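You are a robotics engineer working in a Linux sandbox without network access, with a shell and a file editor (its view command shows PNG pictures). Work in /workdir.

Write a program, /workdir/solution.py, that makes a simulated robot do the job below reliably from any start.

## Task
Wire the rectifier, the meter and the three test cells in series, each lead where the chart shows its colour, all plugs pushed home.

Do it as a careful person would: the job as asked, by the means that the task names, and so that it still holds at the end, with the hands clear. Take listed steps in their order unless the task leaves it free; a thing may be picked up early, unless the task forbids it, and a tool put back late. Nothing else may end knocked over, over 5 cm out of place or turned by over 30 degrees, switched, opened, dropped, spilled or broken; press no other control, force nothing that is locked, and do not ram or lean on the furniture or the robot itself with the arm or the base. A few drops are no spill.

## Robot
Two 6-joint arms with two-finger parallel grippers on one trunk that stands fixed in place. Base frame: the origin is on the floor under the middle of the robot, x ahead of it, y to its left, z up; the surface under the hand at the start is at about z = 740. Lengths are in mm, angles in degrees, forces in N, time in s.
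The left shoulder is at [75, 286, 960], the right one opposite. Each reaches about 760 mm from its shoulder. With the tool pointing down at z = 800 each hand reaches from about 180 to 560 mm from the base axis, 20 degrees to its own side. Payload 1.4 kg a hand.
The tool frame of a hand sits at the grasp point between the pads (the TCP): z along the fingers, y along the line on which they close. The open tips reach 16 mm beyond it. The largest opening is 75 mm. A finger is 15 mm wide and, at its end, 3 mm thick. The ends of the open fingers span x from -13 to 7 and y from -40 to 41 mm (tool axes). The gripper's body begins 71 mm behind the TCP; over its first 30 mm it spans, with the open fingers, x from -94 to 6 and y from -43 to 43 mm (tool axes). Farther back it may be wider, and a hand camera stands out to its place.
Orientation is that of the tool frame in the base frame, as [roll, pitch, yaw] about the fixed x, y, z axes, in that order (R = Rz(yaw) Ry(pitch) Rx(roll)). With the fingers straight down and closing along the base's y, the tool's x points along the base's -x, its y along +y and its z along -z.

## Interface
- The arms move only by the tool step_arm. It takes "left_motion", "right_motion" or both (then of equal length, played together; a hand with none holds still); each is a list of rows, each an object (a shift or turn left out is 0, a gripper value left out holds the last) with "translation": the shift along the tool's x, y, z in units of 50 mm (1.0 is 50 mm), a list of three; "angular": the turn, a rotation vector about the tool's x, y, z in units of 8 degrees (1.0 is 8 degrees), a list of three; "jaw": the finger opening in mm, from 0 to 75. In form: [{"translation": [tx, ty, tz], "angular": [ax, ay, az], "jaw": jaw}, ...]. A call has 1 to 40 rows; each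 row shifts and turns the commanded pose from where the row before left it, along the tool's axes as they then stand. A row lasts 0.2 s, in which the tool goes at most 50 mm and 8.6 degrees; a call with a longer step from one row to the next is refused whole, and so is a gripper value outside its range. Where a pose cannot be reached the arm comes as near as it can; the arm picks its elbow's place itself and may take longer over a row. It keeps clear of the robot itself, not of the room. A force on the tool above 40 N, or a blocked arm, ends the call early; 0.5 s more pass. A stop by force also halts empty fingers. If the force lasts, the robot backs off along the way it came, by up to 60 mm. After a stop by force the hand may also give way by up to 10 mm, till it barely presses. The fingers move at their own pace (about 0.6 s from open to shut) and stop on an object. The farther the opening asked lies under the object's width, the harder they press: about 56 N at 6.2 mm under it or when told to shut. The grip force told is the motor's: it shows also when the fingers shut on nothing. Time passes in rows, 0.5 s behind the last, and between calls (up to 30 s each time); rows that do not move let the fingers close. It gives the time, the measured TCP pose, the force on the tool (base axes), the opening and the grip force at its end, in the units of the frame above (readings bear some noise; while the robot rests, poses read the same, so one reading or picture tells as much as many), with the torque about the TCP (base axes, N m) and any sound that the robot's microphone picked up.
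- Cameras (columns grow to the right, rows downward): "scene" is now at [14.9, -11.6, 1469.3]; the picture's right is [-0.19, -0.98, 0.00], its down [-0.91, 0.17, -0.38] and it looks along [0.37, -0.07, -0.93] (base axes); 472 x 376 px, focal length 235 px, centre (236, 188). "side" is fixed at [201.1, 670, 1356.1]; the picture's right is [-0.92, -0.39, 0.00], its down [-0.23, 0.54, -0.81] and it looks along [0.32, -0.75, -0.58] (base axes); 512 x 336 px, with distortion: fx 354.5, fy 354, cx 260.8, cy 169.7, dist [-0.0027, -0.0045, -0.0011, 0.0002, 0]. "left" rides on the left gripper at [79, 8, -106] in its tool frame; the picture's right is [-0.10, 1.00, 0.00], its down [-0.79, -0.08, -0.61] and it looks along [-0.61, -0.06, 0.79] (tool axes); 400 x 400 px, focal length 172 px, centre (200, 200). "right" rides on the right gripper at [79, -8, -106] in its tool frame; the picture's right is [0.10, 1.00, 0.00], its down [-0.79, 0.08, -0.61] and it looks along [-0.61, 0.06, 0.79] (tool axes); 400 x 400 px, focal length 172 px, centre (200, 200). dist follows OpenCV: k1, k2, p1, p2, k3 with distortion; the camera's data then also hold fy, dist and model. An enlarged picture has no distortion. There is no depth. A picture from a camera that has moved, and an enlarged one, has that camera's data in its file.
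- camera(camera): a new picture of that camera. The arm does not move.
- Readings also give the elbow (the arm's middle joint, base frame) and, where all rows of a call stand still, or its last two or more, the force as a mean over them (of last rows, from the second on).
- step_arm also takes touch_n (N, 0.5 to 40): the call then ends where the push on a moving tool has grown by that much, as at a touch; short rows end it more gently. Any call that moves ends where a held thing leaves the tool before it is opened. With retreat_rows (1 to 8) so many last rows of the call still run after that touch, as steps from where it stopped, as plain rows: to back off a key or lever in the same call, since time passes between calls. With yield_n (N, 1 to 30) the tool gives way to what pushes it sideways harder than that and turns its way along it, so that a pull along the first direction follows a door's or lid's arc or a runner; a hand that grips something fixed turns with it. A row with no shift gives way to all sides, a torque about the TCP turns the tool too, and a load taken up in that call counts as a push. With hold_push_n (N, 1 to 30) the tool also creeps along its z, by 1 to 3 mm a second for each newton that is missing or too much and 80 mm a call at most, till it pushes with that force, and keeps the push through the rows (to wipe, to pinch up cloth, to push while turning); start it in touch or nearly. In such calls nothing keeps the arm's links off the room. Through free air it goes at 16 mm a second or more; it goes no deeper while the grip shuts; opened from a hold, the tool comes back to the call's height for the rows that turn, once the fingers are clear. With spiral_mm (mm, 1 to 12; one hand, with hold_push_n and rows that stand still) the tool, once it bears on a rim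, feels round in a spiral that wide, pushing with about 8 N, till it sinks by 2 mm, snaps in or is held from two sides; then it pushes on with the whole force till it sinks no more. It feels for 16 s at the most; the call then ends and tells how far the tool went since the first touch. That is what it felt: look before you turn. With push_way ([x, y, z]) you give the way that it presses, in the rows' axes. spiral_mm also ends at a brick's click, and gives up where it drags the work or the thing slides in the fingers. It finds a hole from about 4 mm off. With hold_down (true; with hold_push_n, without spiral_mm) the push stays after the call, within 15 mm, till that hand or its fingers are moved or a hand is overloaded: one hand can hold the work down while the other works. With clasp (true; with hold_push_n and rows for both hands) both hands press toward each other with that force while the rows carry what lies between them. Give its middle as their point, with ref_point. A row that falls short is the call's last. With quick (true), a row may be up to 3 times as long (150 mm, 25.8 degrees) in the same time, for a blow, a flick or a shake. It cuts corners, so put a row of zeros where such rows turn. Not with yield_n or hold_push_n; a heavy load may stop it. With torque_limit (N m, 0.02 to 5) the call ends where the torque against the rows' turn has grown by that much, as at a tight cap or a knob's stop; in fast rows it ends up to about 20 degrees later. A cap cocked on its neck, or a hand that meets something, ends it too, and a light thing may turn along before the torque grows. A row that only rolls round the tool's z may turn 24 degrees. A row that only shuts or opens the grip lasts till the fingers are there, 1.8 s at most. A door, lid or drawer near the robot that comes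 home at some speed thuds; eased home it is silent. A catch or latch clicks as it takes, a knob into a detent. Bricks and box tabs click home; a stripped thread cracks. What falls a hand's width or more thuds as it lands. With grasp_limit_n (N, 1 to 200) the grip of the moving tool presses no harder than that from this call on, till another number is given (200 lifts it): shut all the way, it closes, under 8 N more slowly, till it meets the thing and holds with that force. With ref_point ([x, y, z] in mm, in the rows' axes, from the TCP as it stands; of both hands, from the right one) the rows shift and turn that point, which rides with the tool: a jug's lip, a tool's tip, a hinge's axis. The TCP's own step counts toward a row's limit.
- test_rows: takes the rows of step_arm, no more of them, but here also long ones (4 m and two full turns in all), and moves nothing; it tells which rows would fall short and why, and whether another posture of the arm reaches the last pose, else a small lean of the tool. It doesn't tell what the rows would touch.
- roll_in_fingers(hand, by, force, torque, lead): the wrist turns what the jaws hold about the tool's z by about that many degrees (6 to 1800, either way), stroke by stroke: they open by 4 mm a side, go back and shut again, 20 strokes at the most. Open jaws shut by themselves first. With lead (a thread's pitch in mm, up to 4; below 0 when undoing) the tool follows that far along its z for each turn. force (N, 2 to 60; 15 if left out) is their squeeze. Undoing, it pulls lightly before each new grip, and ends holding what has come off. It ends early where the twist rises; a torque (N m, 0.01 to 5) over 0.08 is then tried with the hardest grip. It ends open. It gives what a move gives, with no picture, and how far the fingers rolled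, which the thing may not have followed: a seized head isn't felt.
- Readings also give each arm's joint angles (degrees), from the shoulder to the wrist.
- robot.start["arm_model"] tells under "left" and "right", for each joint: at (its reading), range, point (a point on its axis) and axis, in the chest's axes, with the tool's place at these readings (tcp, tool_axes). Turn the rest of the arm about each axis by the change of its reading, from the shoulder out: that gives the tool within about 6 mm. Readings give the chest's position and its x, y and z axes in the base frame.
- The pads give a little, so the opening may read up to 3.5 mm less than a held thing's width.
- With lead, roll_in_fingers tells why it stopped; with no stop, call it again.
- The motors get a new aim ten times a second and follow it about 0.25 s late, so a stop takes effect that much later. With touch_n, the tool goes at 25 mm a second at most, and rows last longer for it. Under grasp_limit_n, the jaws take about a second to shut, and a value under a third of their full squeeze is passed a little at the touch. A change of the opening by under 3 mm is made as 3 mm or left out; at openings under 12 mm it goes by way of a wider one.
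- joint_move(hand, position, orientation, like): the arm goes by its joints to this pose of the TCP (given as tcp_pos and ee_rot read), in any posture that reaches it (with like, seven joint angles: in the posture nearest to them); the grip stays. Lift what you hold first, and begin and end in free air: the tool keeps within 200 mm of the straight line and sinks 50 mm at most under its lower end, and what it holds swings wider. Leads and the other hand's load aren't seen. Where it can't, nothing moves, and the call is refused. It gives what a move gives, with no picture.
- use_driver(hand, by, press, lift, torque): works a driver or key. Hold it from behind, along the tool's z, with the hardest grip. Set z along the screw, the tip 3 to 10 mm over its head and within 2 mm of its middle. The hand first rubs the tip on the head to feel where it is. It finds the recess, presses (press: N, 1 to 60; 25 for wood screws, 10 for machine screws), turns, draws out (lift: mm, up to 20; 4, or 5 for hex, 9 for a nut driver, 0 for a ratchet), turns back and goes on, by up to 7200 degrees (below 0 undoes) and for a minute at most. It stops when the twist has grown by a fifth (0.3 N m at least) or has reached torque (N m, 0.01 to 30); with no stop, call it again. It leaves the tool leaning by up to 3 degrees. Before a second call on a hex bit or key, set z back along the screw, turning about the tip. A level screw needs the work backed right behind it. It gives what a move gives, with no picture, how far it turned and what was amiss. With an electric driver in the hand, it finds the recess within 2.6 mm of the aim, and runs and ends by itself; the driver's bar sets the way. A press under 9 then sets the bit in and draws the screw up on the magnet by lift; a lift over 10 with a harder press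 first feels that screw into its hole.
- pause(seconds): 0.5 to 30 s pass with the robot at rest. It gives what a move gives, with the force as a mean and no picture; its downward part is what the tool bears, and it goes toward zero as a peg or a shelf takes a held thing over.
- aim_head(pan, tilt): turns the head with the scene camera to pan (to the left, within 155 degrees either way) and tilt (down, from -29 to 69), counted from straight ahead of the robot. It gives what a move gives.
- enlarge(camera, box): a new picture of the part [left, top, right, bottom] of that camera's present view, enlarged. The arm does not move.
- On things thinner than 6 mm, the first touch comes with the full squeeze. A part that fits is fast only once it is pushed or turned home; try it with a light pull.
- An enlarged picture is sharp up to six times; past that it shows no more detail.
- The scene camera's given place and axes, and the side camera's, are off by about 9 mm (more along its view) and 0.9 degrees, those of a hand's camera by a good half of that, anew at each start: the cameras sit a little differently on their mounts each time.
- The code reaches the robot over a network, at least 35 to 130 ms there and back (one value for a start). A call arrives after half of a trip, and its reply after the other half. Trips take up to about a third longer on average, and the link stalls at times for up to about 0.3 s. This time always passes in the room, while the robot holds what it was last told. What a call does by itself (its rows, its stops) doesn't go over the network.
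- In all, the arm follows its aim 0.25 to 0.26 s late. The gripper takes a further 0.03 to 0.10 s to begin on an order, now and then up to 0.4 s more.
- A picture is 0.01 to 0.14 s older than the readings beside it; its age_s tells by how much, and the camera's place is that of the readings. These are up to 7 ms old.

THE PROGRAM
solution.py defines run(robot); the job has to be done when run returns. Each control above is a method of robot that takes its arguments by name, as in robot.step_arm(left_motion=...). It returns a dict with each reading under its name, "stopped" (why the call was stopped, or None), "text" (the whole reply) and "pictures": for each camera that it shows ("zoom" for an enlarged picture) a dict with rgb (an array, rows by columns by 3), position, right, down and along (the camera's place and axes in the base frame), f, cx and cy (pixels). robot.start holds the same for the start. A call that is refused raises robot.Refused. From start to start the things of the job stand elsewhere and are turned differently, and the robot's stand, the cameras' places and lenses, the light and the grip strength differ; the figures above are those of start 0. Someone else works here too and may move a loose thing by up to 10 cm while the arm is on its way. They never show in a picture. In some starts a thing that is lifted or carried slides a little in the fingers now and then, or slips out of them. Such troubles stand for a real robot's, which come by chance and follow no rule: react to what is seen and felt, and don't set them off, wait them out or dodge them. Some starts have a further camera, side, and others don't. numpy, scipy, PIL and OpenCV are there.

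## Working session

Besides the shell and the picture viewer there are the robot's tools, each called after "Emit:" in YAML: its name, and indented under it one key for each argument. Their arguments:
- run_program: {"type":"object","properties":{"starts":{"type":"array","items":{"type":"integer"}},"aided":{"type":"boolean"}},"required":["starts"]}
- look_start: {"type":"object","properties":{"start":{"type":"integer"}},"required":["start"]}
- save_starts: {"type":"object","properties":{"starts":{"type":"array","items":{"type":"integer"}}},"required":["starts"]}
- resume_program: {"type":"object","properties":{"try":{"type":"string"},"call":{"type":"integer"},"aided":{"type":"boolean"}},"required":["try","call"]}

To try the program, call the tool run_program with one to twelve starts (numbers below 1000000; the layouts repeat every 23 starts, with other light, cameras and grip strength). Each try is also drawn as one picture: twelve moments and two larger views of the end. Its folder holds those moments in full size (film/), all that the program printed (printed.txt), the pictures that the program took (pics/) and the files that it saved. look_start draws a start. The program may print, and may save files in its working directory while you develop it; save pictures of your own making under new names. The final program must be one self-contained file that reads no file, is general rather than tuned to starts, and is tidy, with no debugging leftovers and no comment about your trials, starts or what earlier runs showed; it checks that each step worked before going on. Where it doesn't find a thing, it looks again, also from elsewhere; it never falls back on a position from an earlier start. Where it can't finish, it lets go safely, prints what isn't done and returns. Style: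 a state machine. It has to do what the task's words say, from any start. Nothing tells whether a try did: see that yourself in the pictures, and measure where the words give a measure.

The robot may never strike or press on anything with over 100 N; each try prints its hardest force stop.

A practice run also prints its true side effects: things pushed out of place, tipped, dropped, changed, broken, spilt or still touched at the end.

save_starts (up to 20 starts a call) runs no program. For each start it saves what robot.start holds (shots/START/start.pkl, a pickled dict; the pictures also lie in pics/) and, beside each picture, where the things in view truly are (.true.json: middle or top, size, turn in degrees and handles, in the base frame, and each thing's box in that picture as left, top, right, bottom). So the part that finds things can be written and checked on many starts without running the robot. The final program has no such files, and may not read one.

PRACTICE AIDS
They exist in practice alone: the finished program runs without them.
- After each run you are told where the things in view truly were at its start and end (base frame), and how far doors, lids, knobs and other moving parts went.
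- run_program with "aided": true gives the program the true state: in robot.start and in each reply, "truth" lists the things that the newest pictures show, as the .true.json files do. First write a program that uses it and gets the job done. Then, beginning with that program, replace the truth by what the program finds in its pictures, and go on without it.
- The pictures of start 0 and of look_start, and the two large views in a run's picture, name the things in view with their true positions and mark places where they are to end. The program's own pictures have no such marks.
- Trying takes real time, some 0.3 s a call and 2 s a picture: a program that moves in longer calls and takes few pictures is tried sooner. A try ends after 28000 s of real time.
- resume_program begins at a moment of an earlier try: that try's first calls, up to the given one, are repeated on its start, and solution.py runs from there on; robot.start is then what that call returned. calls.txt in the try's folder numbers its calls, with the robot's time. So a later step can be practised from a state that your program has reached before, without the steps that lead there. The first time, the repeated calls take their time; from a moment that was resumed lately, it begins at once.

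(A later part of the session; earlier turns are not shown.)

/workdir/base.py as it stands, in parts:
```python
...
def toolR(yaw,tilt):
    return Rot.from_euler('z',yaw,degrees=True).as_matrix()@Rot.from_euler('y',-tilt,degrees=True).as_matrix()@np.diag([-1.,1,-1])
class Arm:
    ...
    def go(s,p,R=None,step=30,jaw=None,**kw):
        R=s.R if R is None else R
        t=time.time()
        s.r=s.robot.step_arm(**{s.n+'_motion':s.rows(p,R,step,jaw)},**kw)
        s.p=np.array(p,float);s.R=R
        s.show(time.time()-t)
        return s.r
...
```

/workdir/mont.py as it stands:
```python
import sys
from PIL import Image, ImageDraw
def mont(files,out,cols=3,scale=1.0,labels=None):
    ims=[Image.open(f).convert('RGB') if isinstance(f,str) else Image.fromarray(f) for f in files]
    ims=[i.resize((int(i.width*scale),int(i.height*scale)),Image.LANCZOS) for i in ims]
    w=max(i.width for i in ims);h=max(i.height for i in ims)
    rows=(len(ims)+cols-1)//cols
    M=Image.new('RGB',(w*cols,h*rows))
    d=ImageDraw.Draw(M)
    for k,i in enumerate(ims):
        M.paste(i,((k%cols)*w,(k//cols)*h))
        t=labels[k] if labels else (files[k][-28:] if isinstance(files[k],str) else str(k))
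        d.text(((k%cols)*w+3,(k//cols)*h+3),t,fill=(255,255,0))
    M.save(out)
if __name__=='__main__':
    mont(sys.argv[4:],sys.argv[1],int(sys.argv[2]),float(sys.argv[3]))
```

Emit:
run_program:
  starts: [0]
  aided: true

```text
start 0: the program ran to its end; ended at 25 s after 27 calls; force stops 0; side effects: none; picture: runs/004_start0/film.png
truly, at the start (base frame, mm): red lead middle [322.0, 43.0, 743.0]; red plug middle [408.0, 66.0, 746.0], turned -101.0 degrees; red plug middle [392.0, -12.0, 746.0], turned -101.0 degrees; yellow lead middle [328.0, 192.0, 743.0]; yellow plug middle [413.0, 220.0, 746.0], turned -98.0 degrees; yellow plug middle [401.0, 141.0, 746.0], turned -98.0 degrees; green lead middle [252.0, -296.0, 743.0]; green plug middle [310.0, -228.0, 746.0], turned -66.0 degrees; green plug middle [342.0, -301.0, 746.0], turned -66.0 degrees; blue lead middle [344.0, -92.0, 743.0]; blue plug middle [426.0, -57.0, 746.0], turned -94.0 degrees; blue plug middle [422.0, -137.0, 746.0], turned -94.0 degrees; black lead middle [200.0, -76.0, 633.0]; black plug middle [313.0, -400.0, 746.0], turned -117.0 degrees; black plug middle [301.0, 259.0, 746.0], turned -56.0 degrees
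truly, at the end (base frame, mm): red lead middle [322.0, 43.0, 743.0]; red plug middle [408.0, 66.0, 746.0], turned -101.0 degrees; red plug middle [392.0, -12.0, 746.0], turned -101.0 degrees; yellow lead middle [328.0, 192.0, 743.0]; yellow plug middle [413.0, 220.0, 746.0], turned -98.0 degrees; yellow plug middle [401.0, 141.0, 746.0], turned -98.0 degrees; green lead middle [252.0, -296.0, 743.0]; green plug middle [310.0, -228.0, 746.0], turned -66.0 degrees; green plug middle [342.0, -301.0, 746.0], turned -66.0 degrees; blue lead middle [344.0, -92.0, 743.0]; blue plug middle [426.0, -57.0, 746.0], turned -94.0 degrees; blue plug middle [422.0, -137.0, 746.0], turned -94.0 degrees; black lead middle [200.0, -76.0, 633.0]; black plug middle [313.0, -400.0, 746.0], turned -117.0 degrees; black plug middle [301.0, 259.0, 746.0], turned -56.0 degrees
0.4, 'cx': 823.0, 'cy': 417.9, 'age_s': 0.047, 'rgb': (376, 472, 3)}
{'position': array([  14.9,  -11.6, 1469.3]), 'right': array([-0.2, -1. ,  0. ]), 'down': array([-0.9,  0.2, -0.4]), 'along': array([ 0.4, -0.1, -0.9]), 'f': 461.6, 'cx': 287.1, 'cy': 369.7, 'age_s': 0.036, 'rgb': (376, 472, 3)}
left t 10.3 cmd [380. 200. 900.] err [-0.8 -1.5  5.3] rerr [-0.2 -0.2  0. ] F [0.0, -0.1, 2.2] w 75.0 0.2 J [21.3, -3.5, 0.0, 129.4, 20.7, 101.9, 17.8] stop None [] 2.2s
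left t 11.7 cmd [420. 180. 820.] err [-4.2  2.3  0.5] rerr [-0.1  0.2  0. ] F [-5.5, 2.9, 1.5] w 75.0 0.1 J [21.6, 15.9, 0.0, 130.1, 1.1, 102.1, 18.1] stop None [] 1.1s
{'position': array([289.9, 189.2, 862.6]), 'right': array([0.1, 1. , 0.1]), 'down': array([ 0.3, -0.1,  1. ]), 'along': array([ 1. , -0.1, -0.3]), 'f': 344.7, 'cx': 200.0, 'cy': 200.0, 'age_s': 0.029, 'rgb': (400, 400, 3)}
{'position': array([289.8, 189.2, 862.7]), 'right': array([0.1, 1. , 0.1]), 'down': array([ 0.3, -0.1,  1. ]), 'along': array([ 1. , -0.1, -0.3]), 'f': 1044.6, 'cx': 200.0, 'cy': 200.0, 'age_s': 0.039, 'rgb': (400, 400, 3)}
{'position': array([289.8, 189.2, 862.7]), 'right': array([0.1, 1. , 0.1]), 'down': array([ 0.3, -0.1,  1. ]), 'along': array([ 1. , -0.1, -0.3]), 'f': 172.4, 'cx': 200.0, 'cy': 200.0, 'age_s': 0.038, 'rgb': (400, 400, 3)}
left t 13.4 cmd [420.  70. 820.] err [-1.3 -0.3  4. ] rerr [-0.5 -0.2 -0. ] F [1.0, 1.8, 0.5] w 75.0 0.0 J [37.5, 25.9, 0.0, 113.7, 10.8, 110.2, 32.2] stop None [] 1.3s
left t 14.7 cmd [420.  70. 820.] err [-1.3  0.5  4. ] rerr [-0.2 -0.2 -0.1] F [-1.3, 1.6, 0.4] w 11.1 0.1 J [37.5, 25.9, 0.0, 113.7, 11.0, 110.4, 32.1] stop None [] 0.9s
left t 17.5 cmd [300. 330. 900.] err [ 2.6 -0.9  2. ] rerr [ 0.2 -0.3  0.1] F [1.5, 0.6, 1.7] w 11.1 0.0 J [-8.9, -26.9, 0.0, 147.2, 24.8, 85.1, -7.3] stop None [] 2.0s
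right t 19.9 cmd [ 380. -200.  900.] err [ 1.9 -1.8  2.1] rerr [ 0.3 -0.   0.1] F [5.4, 0.3, 1.9] w 75.0 0.0 J [20.3, -2.7, 0.0, 129.4, 20.0, 101.1, 16.9] stop None [] 1.7s
right t 21.3 cmd [ 420. -130.  820.] err [-0.4 -3.  -0.4] rerr [0.2 0.3 0.2] F [-5.1, -3.5, 2.2] w 75.0 0.0 J [28.9, 20.5, 0.0, 123.4, 4.7, 105.7, 24.4] stop None [] 1.4s
right t 22.8 cmd [ 420. -250.  820.] err [ 0.4 -2.1 -3.8] rerr [-0.1  0.5 -0.3] F [3.0, 1.3, -1.2] w 75.0 0.2 J [9.1, 14.1, 0.0, 134.0, -2.3, 95.3, 7.6] stop None [] 0.9s
right t 24.9 cmd [400. -60. 800.] err [ 1.6 -3.3  3.7] rerr [-0.2 -0.4 -0. ] F [-5.0, -3.9, 0.5] w 75.0 0.1 J [33.8, 40.2, 0.0, 90.3, 41.0, 96.0, 33.3] stop None [] 1.4s
```

```bash
cd /workdir; cat runs/004_start0/printed.txt | head -60; ls runs/004_start0 runs/004_start0/pics; cat runs/004_start0/calls.txt | cut -c1-200; python3 mont.py v/a.png 4 1.1 runs/004_start0/pics/*.png
```

```text
left t 3.2 cmd [ 280.  430. 1000.] err [-4.1  4.4  0.4] rerr [1.1 0.3 0.2] F [-5.3, -4.0, -3.8] w 75.0 0.1 J [-27.0, 4.5, 0.0, 95.3, 80.1, 90.5, -27.1] stop None [] 2.3s
time: 3.2
left_tcp_pos: [275.9, 434.4, 1000.4]
left_ee_rot: [179.5, -0.2, 180.0]
left_ft_force: [-5.3, -4.0, -3.8]
left_ft_torque: [0.12, 0.03, 0.07]
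left_gripper_width: 75.0
left_finger_force: 0.1
left_joint angles: [-27.0, 4.5, 0.0, 95.3, 80.1, 90.5, -27.1]
left_elbow: [96.0, 319.0, 1222.8]
right_tcp_pos: [306.5, -132.3, 999.9]
right_ee_rot: [179.4, 0.3, -179.9]
right_ft_force: [-0.6, -0.7, 0.0]
right_ft_torque: [-0.03, 0.03, 0.04]
right_gripper_width: 75.0
right_finger_force: 0.1
right_joint angles: [29.8, 13.6, 0.0, 84.7, 81.2, 89.6, 29.8]
right_elbow: [131.1, -259.0, 1216.9]
left joints allow a turn about the tool's z of: [90.0, -150.0]
chest position: [0.2, 0.0, 960.0]
chest axes: [[1.0, 0.0, 0.0], [0.0, 1.0, 0.0], [0.0, 0.0, 1.0]]
head pan, tilt: [-10.8, 67.8]
right t 5.8 cmd [ 280. -430. 1000.] err [-3.7 -3.2 -1.5] rerr [-0.8  0.7 -0.1] F [-2.9, 2.1, -1.7] w 75.0 0.0 J [-26.9, 4.7, 0.0, 95.5, 80.0, 90.5, -26.8] stop None [] 1.9s
right t 6.6 cmd [ 280. -430. 1000.] err [-3.8 -3.1 -1.4] rerr [-0.8  0.7 -0.1] F [-1.8, 0.9, -1.9] w 75.0 0.0 J [-26.8, 4.7, 0.0, 95.5, 80.0, 90.5, -26.8] stop None [] 1.2s
right t 7.4 cmd [ 280. -430. 1000.] err [-3.7 -3.1 -1.4] rerr [-0.8  0.7 -0.1] F [-0.4, 0.9, -1.2] w 75.0 0.2 J [-26.8, 4.7, 0.0, 95.5, 80.0, 90.5, -26.8] stop None [] 0.8s
0.9094252586364746 taken
0.655658483505249 2.95 times; it has an f, cx and cy of its own {'position': array([  14.9,  -11.6, 1469.3]), 'right': array([-0.2, -1. ,  0. ]), 'down': array([-0.9,  0.2, -0.4]), 'along': array([ 0.4, -0.1, -0.9]), 'f': 692.4, 'cx': 430.7, 'cy': 359.1, 'age_s': 0.047, 'rgb': (376, 472, 3)}
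{'position': array([  14.9,  -11.6, 1469.3]), 'right': array([-0.2, -1. ,  0. ]), 'down': array([-0.9,  0.2, -0.4]), 'along': array([ 0.4, -0.1, -0.9]), 'f': 1420.4, 'cx': 823.0, 'cy': 417.9, 'age_s': 0.047, 'rgb': (376, 472, 3)}
{'position': array([  14.9,  -11.6, 1469.3]), 'right': array([-0.2, -1. ,  0. ]), 'down': array([-0.9,  0.2, -0.4]), 'along': array([ 0.4, -0.1, -0.9]), 'f': 461.6, 'cx': 287.1, 'cy': 369.7, 'age_s': 0.036, 'rgb': (376, 472, 3)}
left t 10.3 cmd [380. 200. 900.] err [-0.8 -1.5  5.3] rerr [-0.2 -0.2  0. ] F [0.0, -0.1, 2.2] w 75.0 0.2 J [21.3, -3.5, 0.0, 129.4, 20.7, 101.9, 17.8] stop None [] 2.2s
left t 11.7 cmd [420. 180. 820.] err [-4.2  2.3  0.5] rerr [-0.1  0.2  0. ] F [-5.5, 2.9, 1.5] w 75.0 0.1 J [21.6, 15.9, 0.0, 130.1, 1.1, 102.1, 18.1] stop None [] 1.1s
{'position': array([289.9, 189.2, 862.6]), 'right': array([0.1, 1. , 0.1]), 'down': array([ 0.3, -0.1,  1. ]), 'along': array([ 1. , -0.1, -0.3]), 'f': 344.7, 'cx': 200.0, 'cy': 200.0, 'age_s': 0.029, 'rgb': (400, 400, 3)}
{'position': array([289.8, 189.2, 862.7]), 'right': array([0.1, 1. , 0.1]), 'down': array([ 0.3, -0.1,  1. ]), 'along': array([ 1. , -0.1, -0.3]), 'f': 1044.6, 'cx': 200.0, 'cy': 200.0, 'age_s': 0.039, 'rgb': (400, 400, 3)}
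{'position': array([289.8, 189.2, 862.7]), 'right': array([0.1, 1. , 0.1]), 'down': array([ 0.3, -0.1,  1. ]), 'along': array([ 1. , -0.1, -0.3]), 'f': 172.4, 'cx': 200.0, 'cy': 200.0, 'age_s': 0.038, 'rgb': (400, 400, 3)}
left t 13.4 cmd [420.  70. 820.] err [-1.3 -0.3  4. ] rerr [-0.5 -0.2 -0. ] F [1.0, 1.8, 0.5] w 75.0 0.0 J [37.5, 25.9, 0.0, 113.7, 10.8, 110.2, 32.2] stop None [] 1.3s
left t 14.7 cmd [420.  70. 820.] err [-1.3  0.5  4. ] rerr [-0.2 -0.2 -0.1] F [-1.3, 1.6, 0.4] w 11.1 0.1 J [37.5, 25.9, 0.0, 113.7, 11.0, 110.4, 32.1] stop None [] 0.9s
left t 17.5 cmd [300. 330. 900.] err [ 2.6 -0.9  2. ] rerr [ 0.2 -0.3  0.1] F [1.5, 0.6, 1.7] w 11.1 0.0 J [-8.9, -26.9, 0.0, 147.2, 24.8, 85.1, -7.3] stop None [] 2.0s
right t 19.9 cmd [ 380. -200.  900.] err [ 1.9 -1.8  2.1] rerr [ 0.3 -0.   0.1] F [5.4, 0.3, 1.9] w 75.0 0.0 J [20.3, -2.7, 0.0, 129.4, 20.0, 101.1, 16.9] stop None [] 1.7s
right t 21.3 cmd [ 420. -130.  820.] err [-0.4 -3.  -0.4] rerr [0.2 0.3 0.2] F [-5.1, -3.5, 2.2] w 75.0 0.0 J [28.9, 20.5, 0.0, 123.4, 4.7, 105.7, 24.4] stop None [] 1.4s
right t 22.8 cmd [ 420. -250.  820.] err [ 0.4 -2.1 -3.8] rerr [-0.1  0.5 -0.3] F [3.0, 1.3, -1.2] w 75.0 0.2 J [9.1, 14.1, 0.0, 134.0, -2.3, 95.3, 7.6] stop None [] 0.9s
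right t 24.9 cmd [400. -60. 800.] err [ 1.6 -3.3  3.7] rerr [-0.2 -0.4 -0. ] F [-5.0, -3.9, 0.5] w 75.0 0.1 J [33.8, 40.2, 0.0, 90.3, 41.0, 96.0, 33.3] stop None [] 1.4s
runs/004_start0:
calls.txt
film
film.png
pics
printed.txt
solution.py

runs/004_start0/pics:
000_left.json
000_left.png
000_right.json
000_right.png
000_scene.json
000_scene.png
000_side.json
000_side.png
006_scene.json
006_scene.png
007_zoom.json
007_zoom.png
008_zoom.json
008_zoom.png
009_zoom.json
009_zoom.png
010_zoom.json
010_zoom.png
013_zoom.json
013_zoom.png
014_zoom.json
014_zoom.png
015_zoom.json
015_zoom.png
018_zoom.json
018_zoom.png
020_zoom.json
020_zoom.png
021_zoom.json
021_zoom.png
026_zoom.json
026_zoom.png
028_zoom.json
028_zoom.png
030_zoom.json
030_zoom.png
1 3.2 s step_arm
2 5.8 s step_arm
3 6.6 s step_arm
4 7.4 s step_arm
5 7.5 s camera
6 7.6 s enlarge
7 7.7 s enlarge
8 7.8 s enlarge
9 7.8 s enlarge
10 10.3 s step_arm
11 11.7 s step_arm
12 11.8 s enlarge
13 11.9 s enlarge
14 12.0 s enlarge
15 13.4 s step_arm
16 13.5 s enlarge
17 14.7 s step_arm
18 14.8 s enlarge
19 14.9 s enlarge
20 17.5 s step_arm
21 19.9 s step_arm
22 21.3 s step_arm
23 21.4 s enlarge
24 22.8 s step_arm
25 22.9 s enlarge
26 24.9 s step_arm
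27 25.0 s enlarge
```

View /workdir/v/a.png

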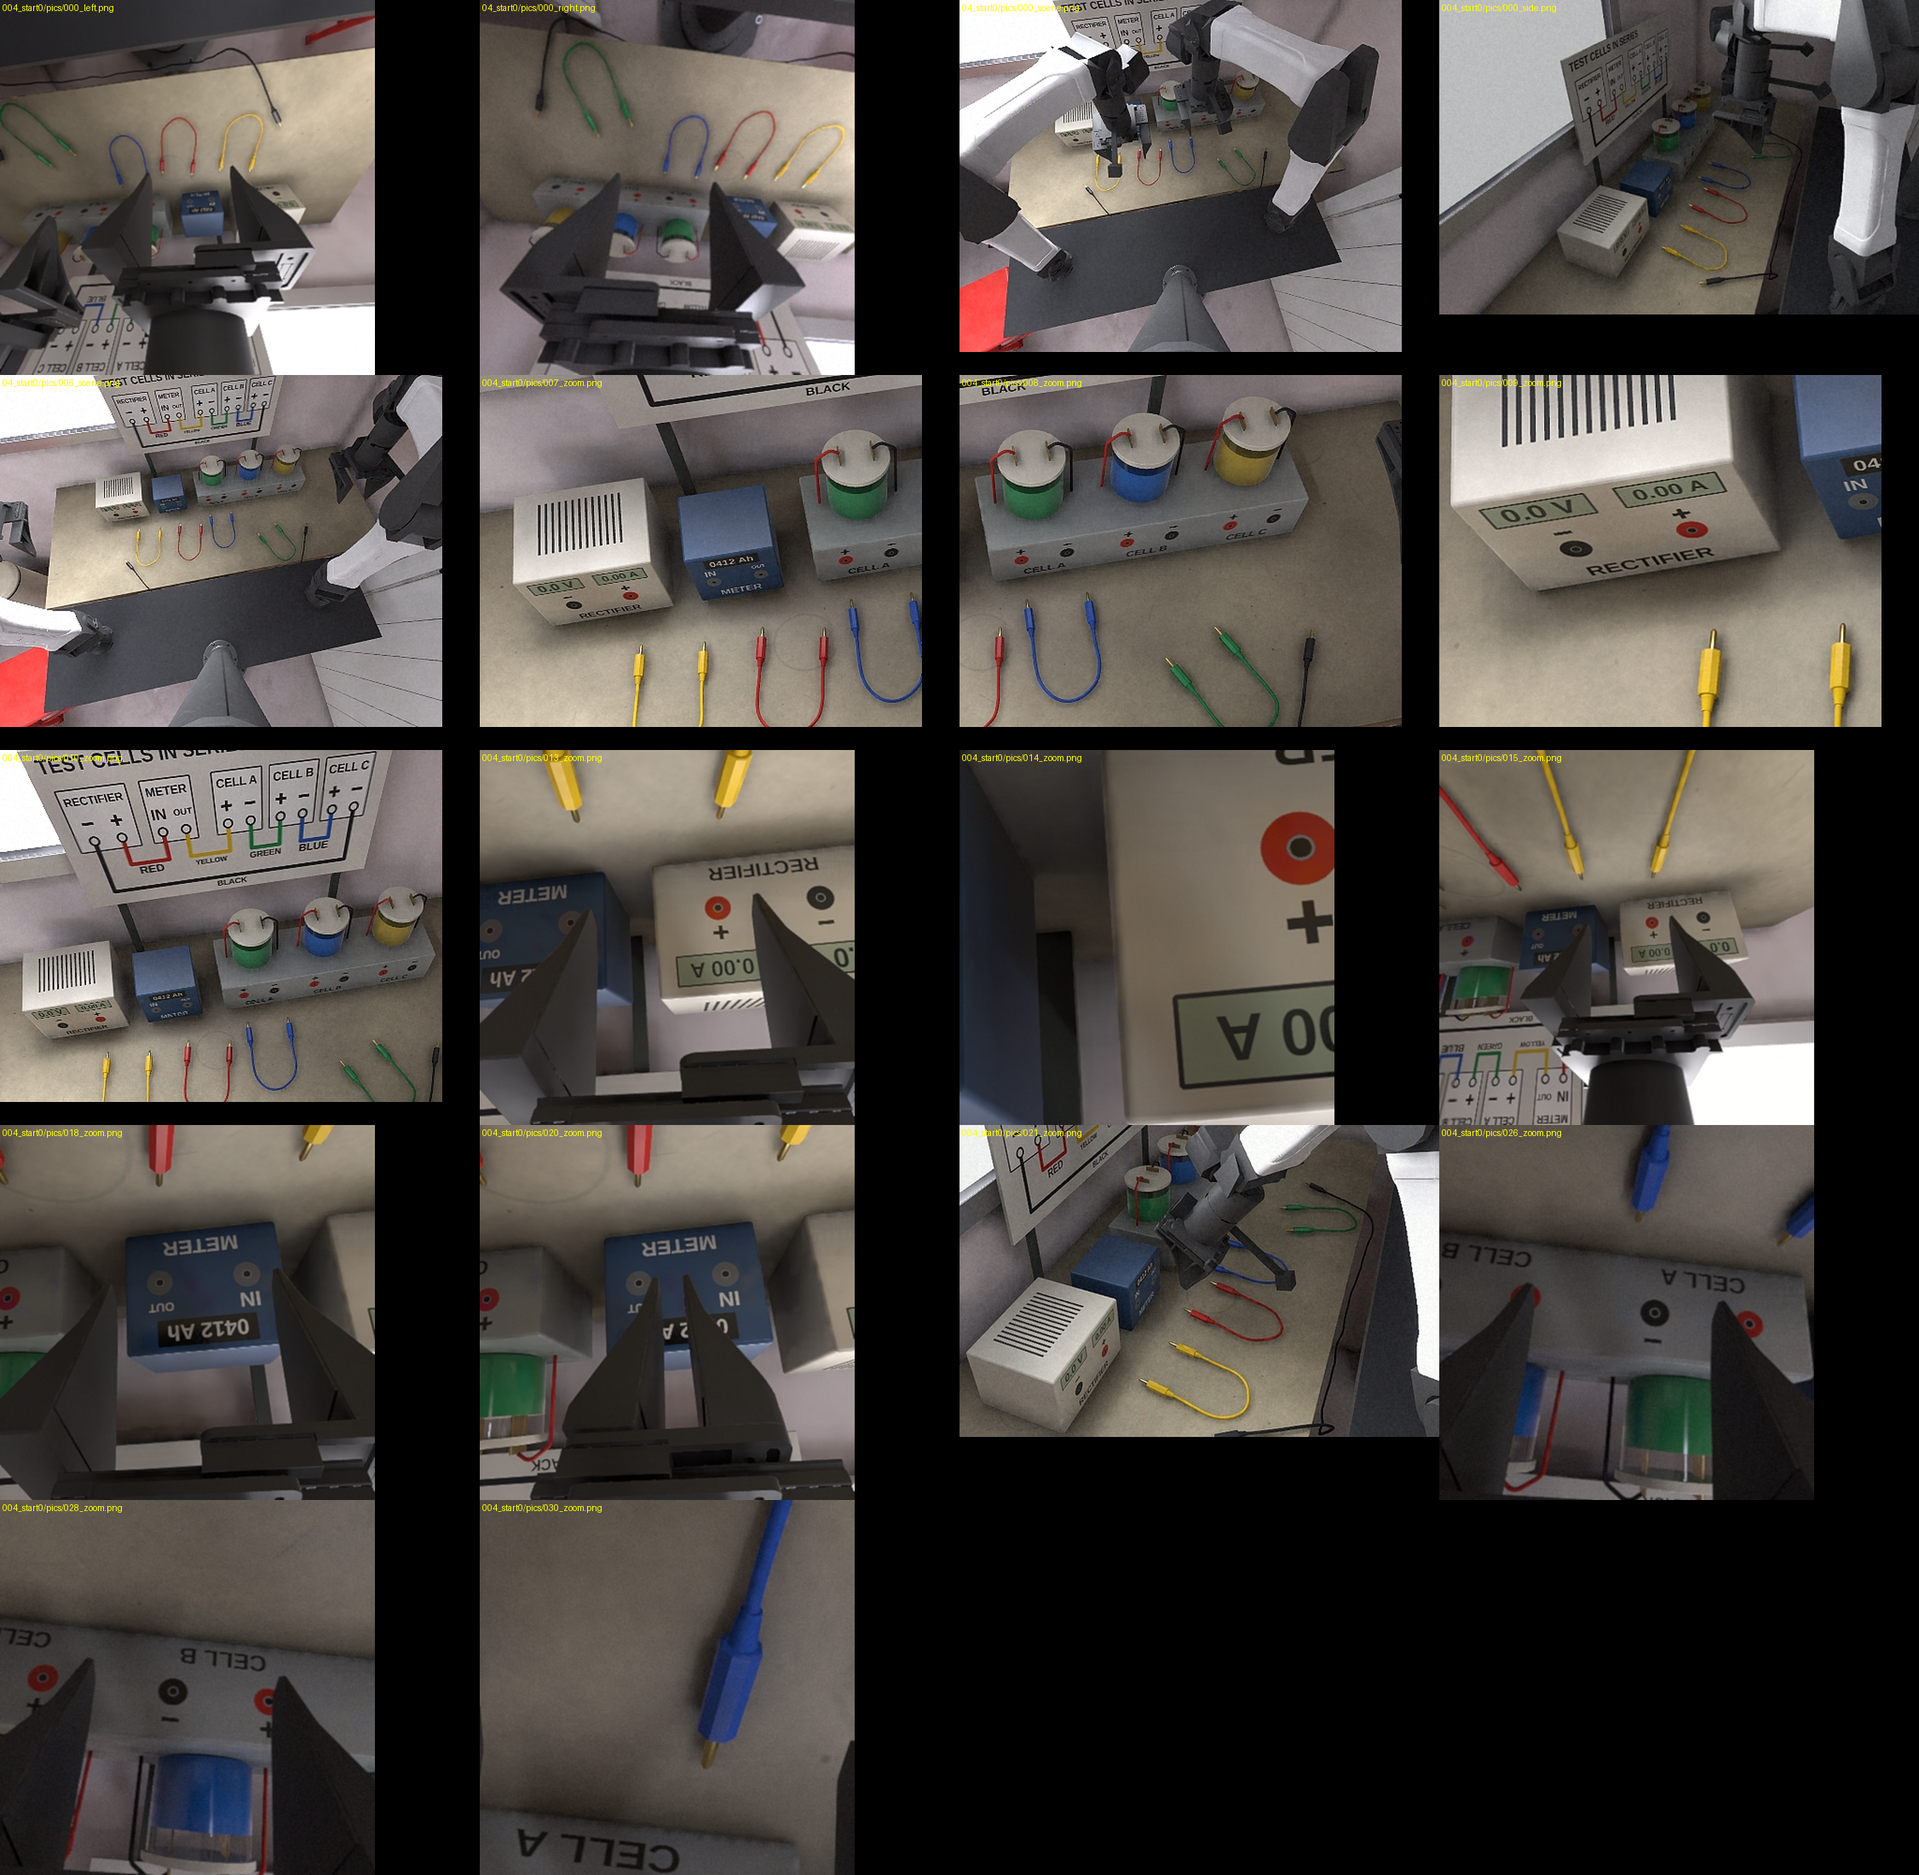

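View /workdir/runs/004_start0/film.png

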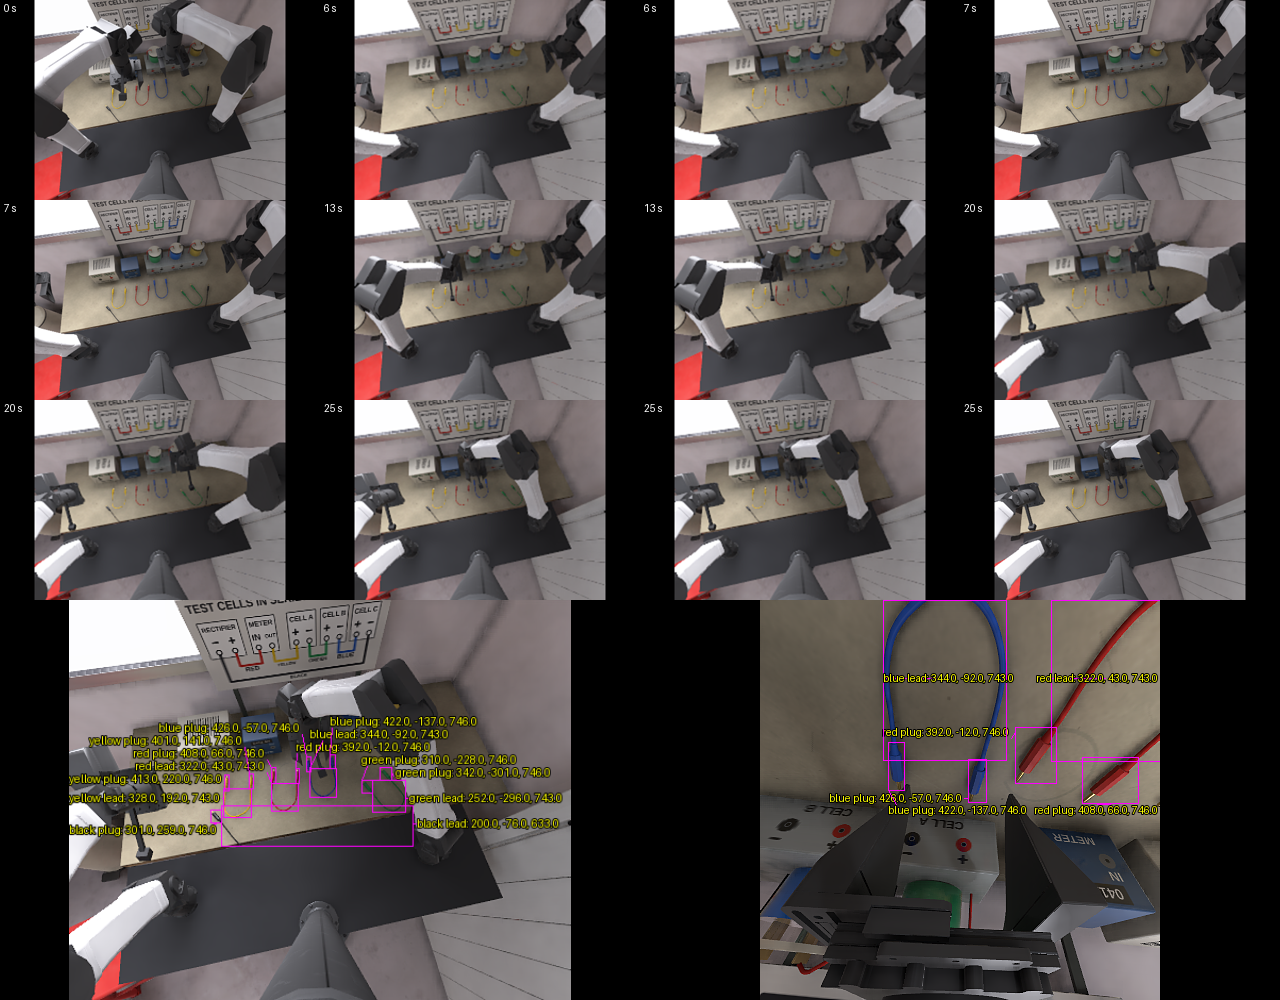

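```bash
cd /workdir; cat base.py > solution.py; cat >> solution.py <<'E'
def run(robot):
    L=Arm(robot,'left');R=Arm(robot,'right')
    L.go([300,300,950],toolR(0,20))
    R.go([380,-120,900],toolR(0,35),jaw=11)
    L.go([380,120,900],toolR(-80,45))
    r=robot.enlarge(camera='left',box=[110,120,290,300])
    r=robot.enlarge(camera='left',box=[160,160,240,240])
    R.go([300,-400,950],toolR(0,20),jaw=75)
    L.go([380,141,900],toolR(0,0))
    L.go([470,141,870],toolR(0,-5))
    r=robot.camera(camera='left')
    r=robot.enlarge(camera='left',box=[160,40,240,120])
    for y in (250,200,150,100,50,0,-50,-100):
        L.go([400,y,850],toolR(0,30))
        r=robot.enlarge(camera='left',box=[100,50,300,250])
    for jaw in (75,40,11,0):
        L.go([380,0,820],toolR(0,0),jaw=jaw)
        r=robot.enlarge(camera='left',box=[140,130,260,250])
    L.go([300,330,900],toolR(0,35))
    for y in (-350,-300,-250,-200,-150,-100,-50,0):
        R.go([400,y,850],toolR(0,30))
        r=robot.enlarge(camera='right',box=[100,50,300,250])
    for jaw in (75,40,11,0):
        R.go([380,-200,820],toolR(0,0),jaw=jaw)
        r=robot.enlarge(camera='right',box=[140,130,260,250])
E
```

```text
(no output)
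```

Emit:
run_program:
  starts: [0]

```text
start 0: the program ran to its end; ended at 47 s after 59 calls; force stops 0; side effects: none; picture: runs/005_start0/film.png
truly, at the start (base frame, mm): red lead middle [322.0, 43.0, 743.0]; red plug middle [408.0, 66.0, 746.0], turned -101.0 degrees; red plug middle [392.0, -12.0, 746.0], turned -101.0 degrees; yellow lead middle [328.0, 192.0, 743.0]; yellow plug middle [413.0, 220.0, 746.0], turned -98.0 degrees; yellow plug middle [401.0, 141.0, 746.0], turned -98.0 degrees; green lead middle [252.0, -296.0, 743.0]; green plug middle [310.0, -228.0, 746.0], turned -66.0 degrees; green plug middle [342.0, -301.0, 746.0], turned -66.0 degrees; blue lead middle [344.0, -92.0, 743.0]; blue plug middle [426.0, -57.0, 746.0], turned -94.0 degrees; blue plug middle [422.0, -137.0, 746.0], turned -94.0 degrees; black lead middle [200.0, -76.0, 633.0]; black plug middle [313.0, -400.0, 746.0], turned -117.0 degrees; black plug middle [301.0, 259.0, 746.0], turned -56.0 degrees
truly, at the end (base frame, mm): red lead middle [322.0, 43.0, 743.0]; red plug middle [408.0, 66.0, 746.0], turned -101.0 degrees; red plug middle [392.0, -12.0, 746.0], turned -101.0 degrees; yellow lead middle [328.0, 192.0, 743.0]; yellow plug middle [413.0, 220.0, 746.0], turned -98.0 degrees; yellow plug middle [401.0, 141.0, 746.0], turned -98.0 degrees; green lead middle [252.0, -296.0, 743.0]; green plug middle [310.0, -228.0, 746.0], turned -66.0 degrees; green plug middle [342.0, -301.0, 746.0], turned -66.0 degrees; blue lead middle [344.0, -92.0, 743.0]; blue plug middle [426.0, -57.0, 746.0], turned -94.0 degrees; blue plug middle [422.0, -137.0, 746.0], turned -94.0 degrees; black lead middle [200.0, -76.0, 633.0]; black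 plug middle [313.0, -400.0, 746.0], turned -117.0 degrees; black plug middle [301.0, 259.0, 746.0], turned -56.0 degrees
3] F [-1.9, 1.2, 0.7] w 11.1 0.0 J [39.5, 51.5, 0.0, 66.3, 61.7, 90.2, 39.7] stop None [] 0.7s
left t 28.9 cmd [380.   0. 820.] err [ 1.5 -0.3  2. ] rerr [-0.1 -0.4  0.3] F [-1.9, 2.7, -0.3] w 0.0 43.3 J [39.5, 51.5, 0.0, 66.3, 61.7, 90.2, 39.7] stop None [] 0.7s
left t 32.0 cmd [300. 330. 900.] err [ 1.5 -1.3  1.1] rerr [0.2 0.3 0.2] F [4.3, 0.8, 1.2] w 0.0 43.2 J [-8.7, -26.6, 0.0, 147.0, 25.2, 85.3, -7.1] stop None [] 2.4s
right t 33.6 cmd [ 400. -350.  850.] err [1.2 2.1 3. ] rerr [ 0.2 -0.4  0.3] F [-0.5, -0.2, 2.4] w 75.0 0.0 J [-9.3, 6.9, 0.0, 130.4, 12.7, 85.0, -8.2] stop None [] 1.3s
right t 34.7 cmd [ 400. -300.  850.] err [ 0.9  2.3 -0.3] rerr [0.2 0.2 0.3] F [1.0, -1.0, 0.3] w 75.0 0.1 J [0.3, 6.8, 0.0, 131.2, 12.2, 89.8, 0.1] stop None [] 0.8s
right t 35.8 cmd [ 400. -250.  850.] err [ 0.4  1.  -0.5] rerr [ 0.2 -0.1  0.3] F [-5.4, -2.4, -0.2] w 75.0 0.0 J [9.7, 7.4, 0.0, 130.6, 12.1, 94.5, 8.2] stop None [] 0.7s
right t 36.9 cmd [ 400. -200.  850.] err [-0.6  1.2  0.4] rerr [ 0.3 -0.3  0.3] F [-2.8, -2.1, 0.2] w 75.0 0.0 J [18.8, 9.6, 0.0, 127.7, 13.7, 99.0, 16.3] stop None [] 0.9s
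right t 38.0 cmd [ 400. -150.  850.] err [-1.7  0.1  1.3] rerr [ 0.3 -0.2  0.3] F [-3.8, -3.7, -1.2] w 75.0 0.1 J [27.0, 13.3, 0.0, 122.6, 16.5, 102.9, 23.7] stop None [] 1.0s
right t 39.1 cmd [ 400. -100.  850.] err [-0.2  1.1  1.1] rerr [ 0.3 -0.2  0.3] F [-4.8, -3.9, -0.1] w 75.0 0.1 J [34.2, 18.8, 0.0, 115.0, 20.3, 106.1, 30.3] stop None [] 0.8s
right t 40.3 cmd [400. -50. 850.] err [ 0.3 -0.4 -0.8] rerr [ 0.3 -0.1  0.2] F [-6.1, -5.9, 0.4] w 75.0 0.1 J [40.1, 25.0, 0.0, 106.2, 24.6, 108.6, 36.0] stop None [] 0.8s
right t 41.6 cmd [400.   0. 850.] err [0.9 0.8 0. ] rerr [ 0.4 -0.1  0.3] F [-4.4, -6.0, -1.3] w 75.0 0.0 J [45.4, 32.2, 0.0, 94.7, 30.6, 110.6, 41.1] stop None [] 0.7s
right t 43.6 cmd [ 380. -200.  820.] err [ 0.2 -1.1  1.7] rerr [-0.1  0.  -0.3] F [-2.8, -1.0, -0.5] w 75.0 0.0 J [15.2, 31.3, 0.0, 101.8, 46.9, 90.1, 15.5] stop None [] 1.3s
right t 44.7 cmd [ 380. -200.  820.] err [ 1.2 -0.8  1.2] rerr [-0.1 -0.2 -0. ] F [1.5, 0.9, 0.2] w 40.0 0.1 J [15.3, 31.5, 0.0, 101.6, 46.7, 90.2, 15.3] stop None [] 0.6s
right t 45.8 cmd [ 380. -200.  820.] err [ 0.2 -0.8  1.8] rerr [-0.2  0.1  0. ] F [-3.8, -1.3, -1.7] w 11.1 0.1 J [15.3, 31.5, 0.0, 101.5, 47.2, 90.2, 15.3] stop None [] 0.7s
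right t 46.9 cmd [ 380. -200.  820.] err [ 0.6 -0.6  1.8] rerr [-0.2  0.  -0. ] F [0.0, -1.0, 0.3] w 0.0 43.0 J [15.3, 31.5, 0.0, 101.5, 47.0, 90.2, 15.3] stop None [] 0.7s
```

```bash
cd /workdir; ls runs/005_start0/pics/*.png | tr '\n' ' '; P=($(ls runs/005_start0/pics/*.png | tail -n +5)); python3 mont.py v/a.png 4 1.2 ${P[0]} ${P[1]} ${P[2]} ${P[3]} ${P[4]} ${P[7]} ${P[12]} ${P[13]} ${P[14]} ${P[15]} ${P[17]} ${P[26]}
```

```text
runs/005_start0/pics/000_left.png runs/005_start0/pics/000_right.png runs/005_start0/pics/000_scene.png runs/005_start0/pics/000_side.png runs/005_start0/pics/005_zoom.png runs/005_start0/pics/006_zoom.png runs/005_start0/pics/011_left.png runs/005_start0/pics/012_zoom.png runs/005_start0/pics/014_zoom.png runs/005_start0/pics/016_zoom.png runs/005_start0/pics/019_zoom.png runs/005_start0/pics/021_zoom.png runs/005_start0/pics/023_zoom.png runs/005_start0/pics/025_zoom.png runs/005_start0/pics/027_zoom.png runs/005_start0/pics/030_zoom.png runs/005_start0/pics/032_zoom.png runs/005_start0/pics/034_zoom.png runs/005_start0/pics/036_zoom.png runs/005_start0/pics/039_zoom.png runs/005_start0/pics/042_zoom.png runs/005_start0/pics/045_zoom.png runs/005_start0/pics/047_zoom.png runs/005_start0/pics/049_zoom.png runs/005_start0/pics/051_zoom.png runs/005_start0/pics/053_zoom.png runs/005_start0/pics/056_zoom.png runs/005_start0/pics/058_zoom.png runs/005_start0/pics/060_zoom.png runs/005_start0/pics/062_zoom.png runs/005_start0/pics/065_zoom.png runs/005_start0/pics/067_zoom.png 
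```

View /workdir/v/a.png

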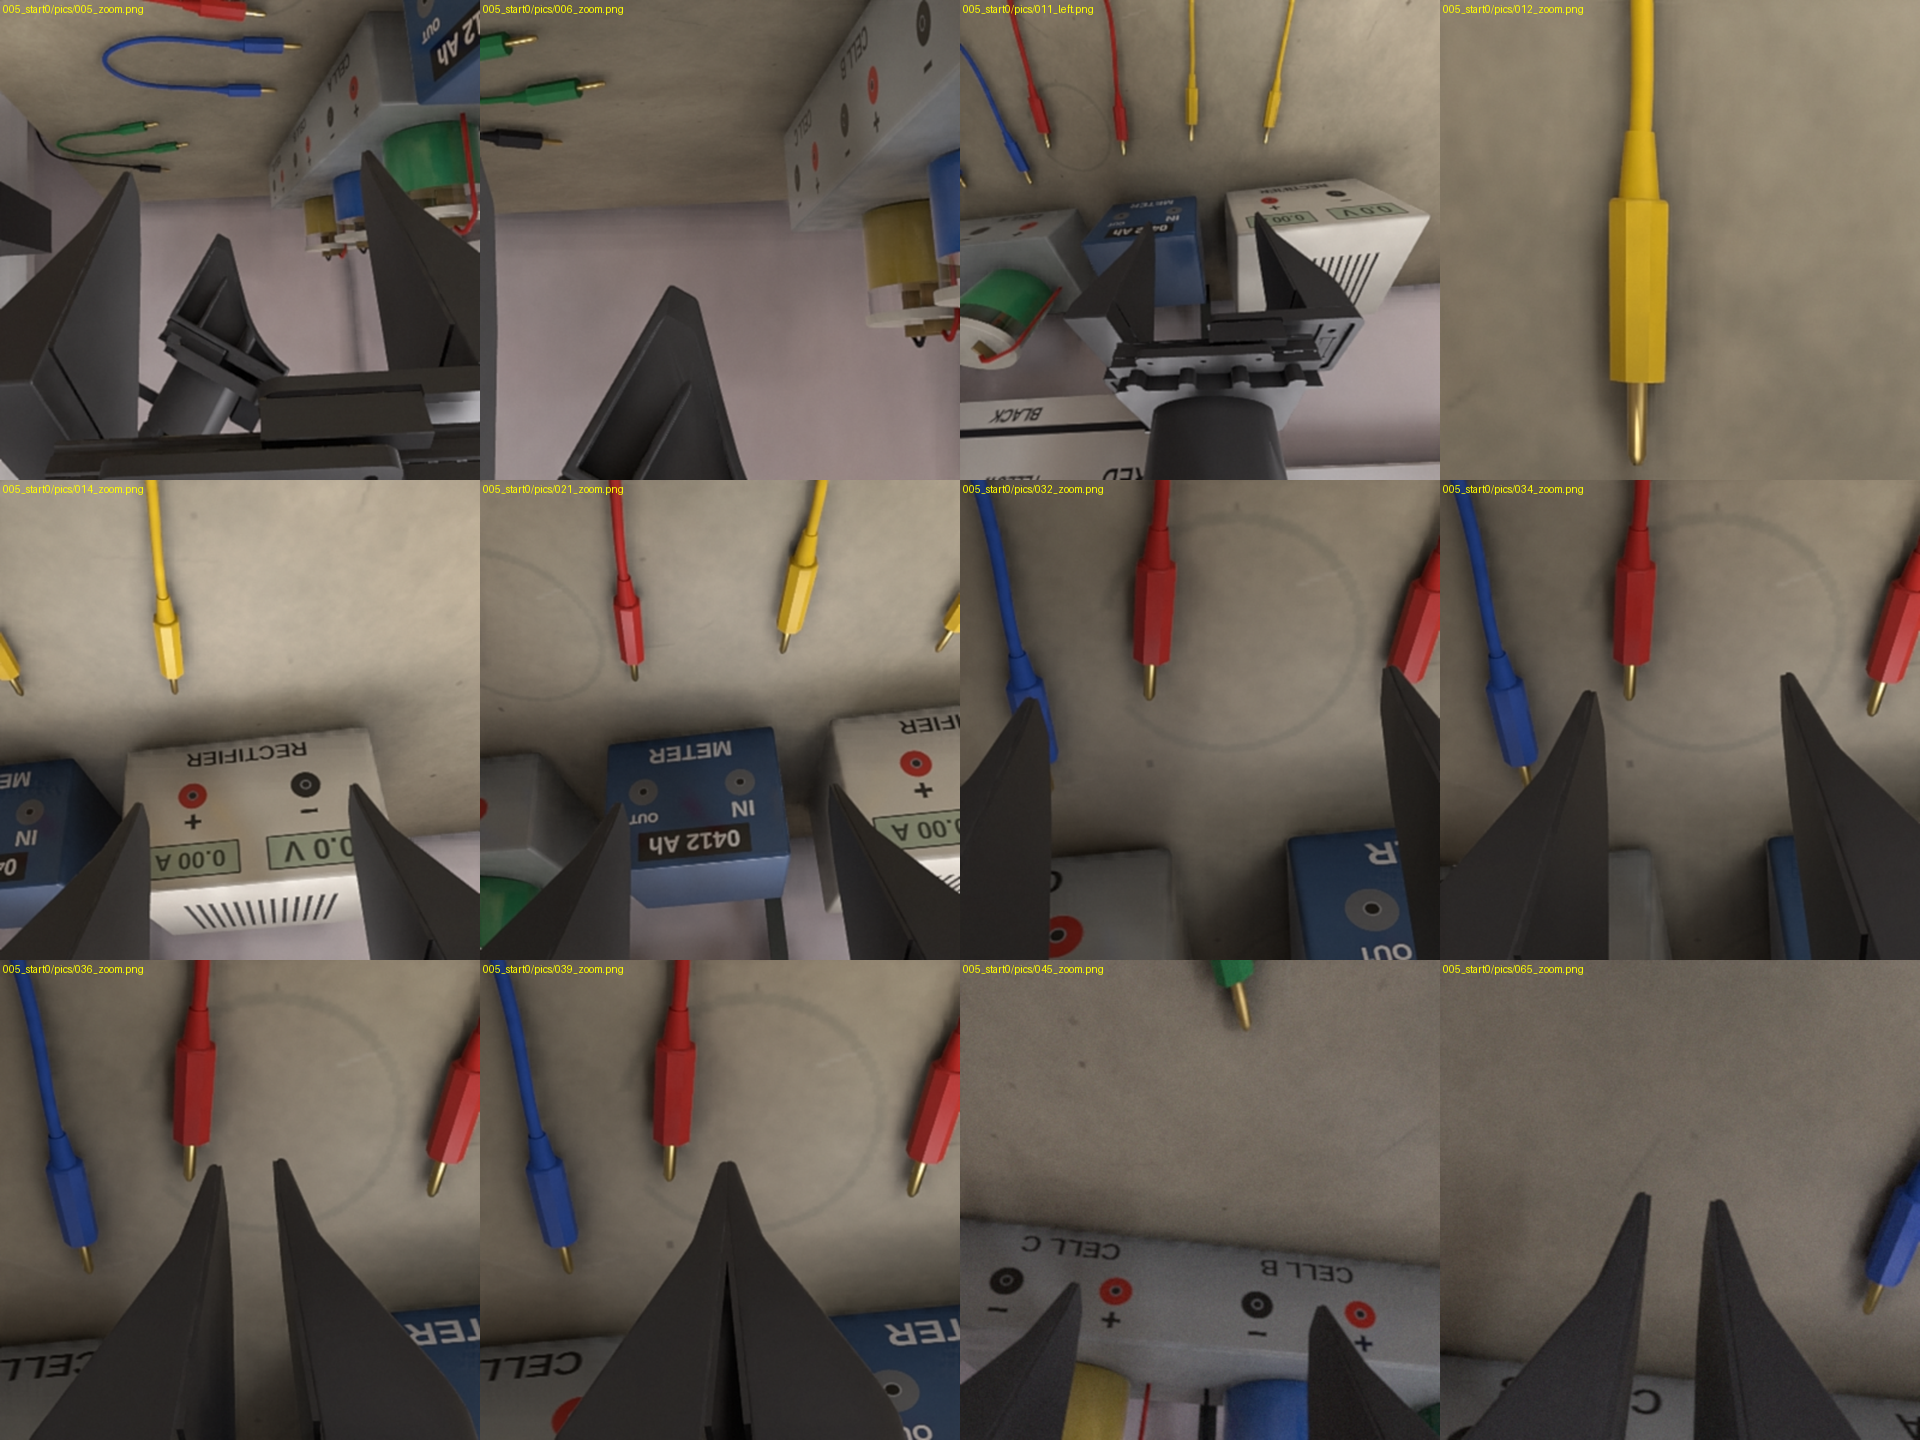

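```bash
cd /workdir; cat > off.py <<'E'
import numpy as np, cv2, json, glob
from PIL import Image
from scipy.spatial.transform import Rotation as Rot
np.set_printoptions(precision=2,suppress=True,linewidth=200)
def load(f):
    d=json.load(open(f[:-4]+'.json')); d['rgb']=np.array(Image.open(f).convert('RGB')); return d
class C:
    def __init__(s,d):
        if isinstance(d,str): d=load(d)
        s.im=d['rgb'];s.p=np.array(d['position'],float);s.R=np.array([d['right'],d['down'],d['along']],float).T
        u,_,v=np.linalg.svd(s.R);s.R=u@v
        s.f=d['f'];s.c=np.array([d['cx'],d['cy']])
    def proj(s,P):
        q=(np.asarray(P,float)-s.p)@s.R
        return q[...,:2]/q[...,2:]*s.f+s.c
    def ray(s,u):
        u=np.asarray(u,float);q=np.concatenate([(u-s.c)/s.f,np.ones(u.shape[:-1]+(1,))],-1)
        return q@s.R.T
    def onz(s,u,z):
        r=s.ray(u);return s.p+r*((z-s.p[2])/r[...,2:])
    def rect(s,o,a,b,w,h,res):
        X,Y=np.meshgrid(np.arange(-w/2,w/2,res),np.arange(-h/2,h/2,res))
        uv=s.proj(np.array(o)+X[...,None]*np.array(a)+Y[...,None]*np.array(b)).astype(np.float32)-0.5
        return cv2.remap(s.im,uv[...,0],uv[...,1],cv2.INTER_CUBIC)
E
python3 - <<'E'
from off import *
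from mont import mont
ims=[]
for f in ['007','008','009']:
    c=C(f'runs/004_start0/pics/{f}_zoom.png')
    im=cv2.resize(c.im,None,fx=2,fy=2,interpolation=cv2.INTER_CUBIC)
    for x in range(0,im.shape[1],100): cv2.line(im,(x,0),(x,8),(255,255,0))
    ims.append(im)
mont(ims[:2],'v/a.png',2)
E
```

```text
(no output)
```

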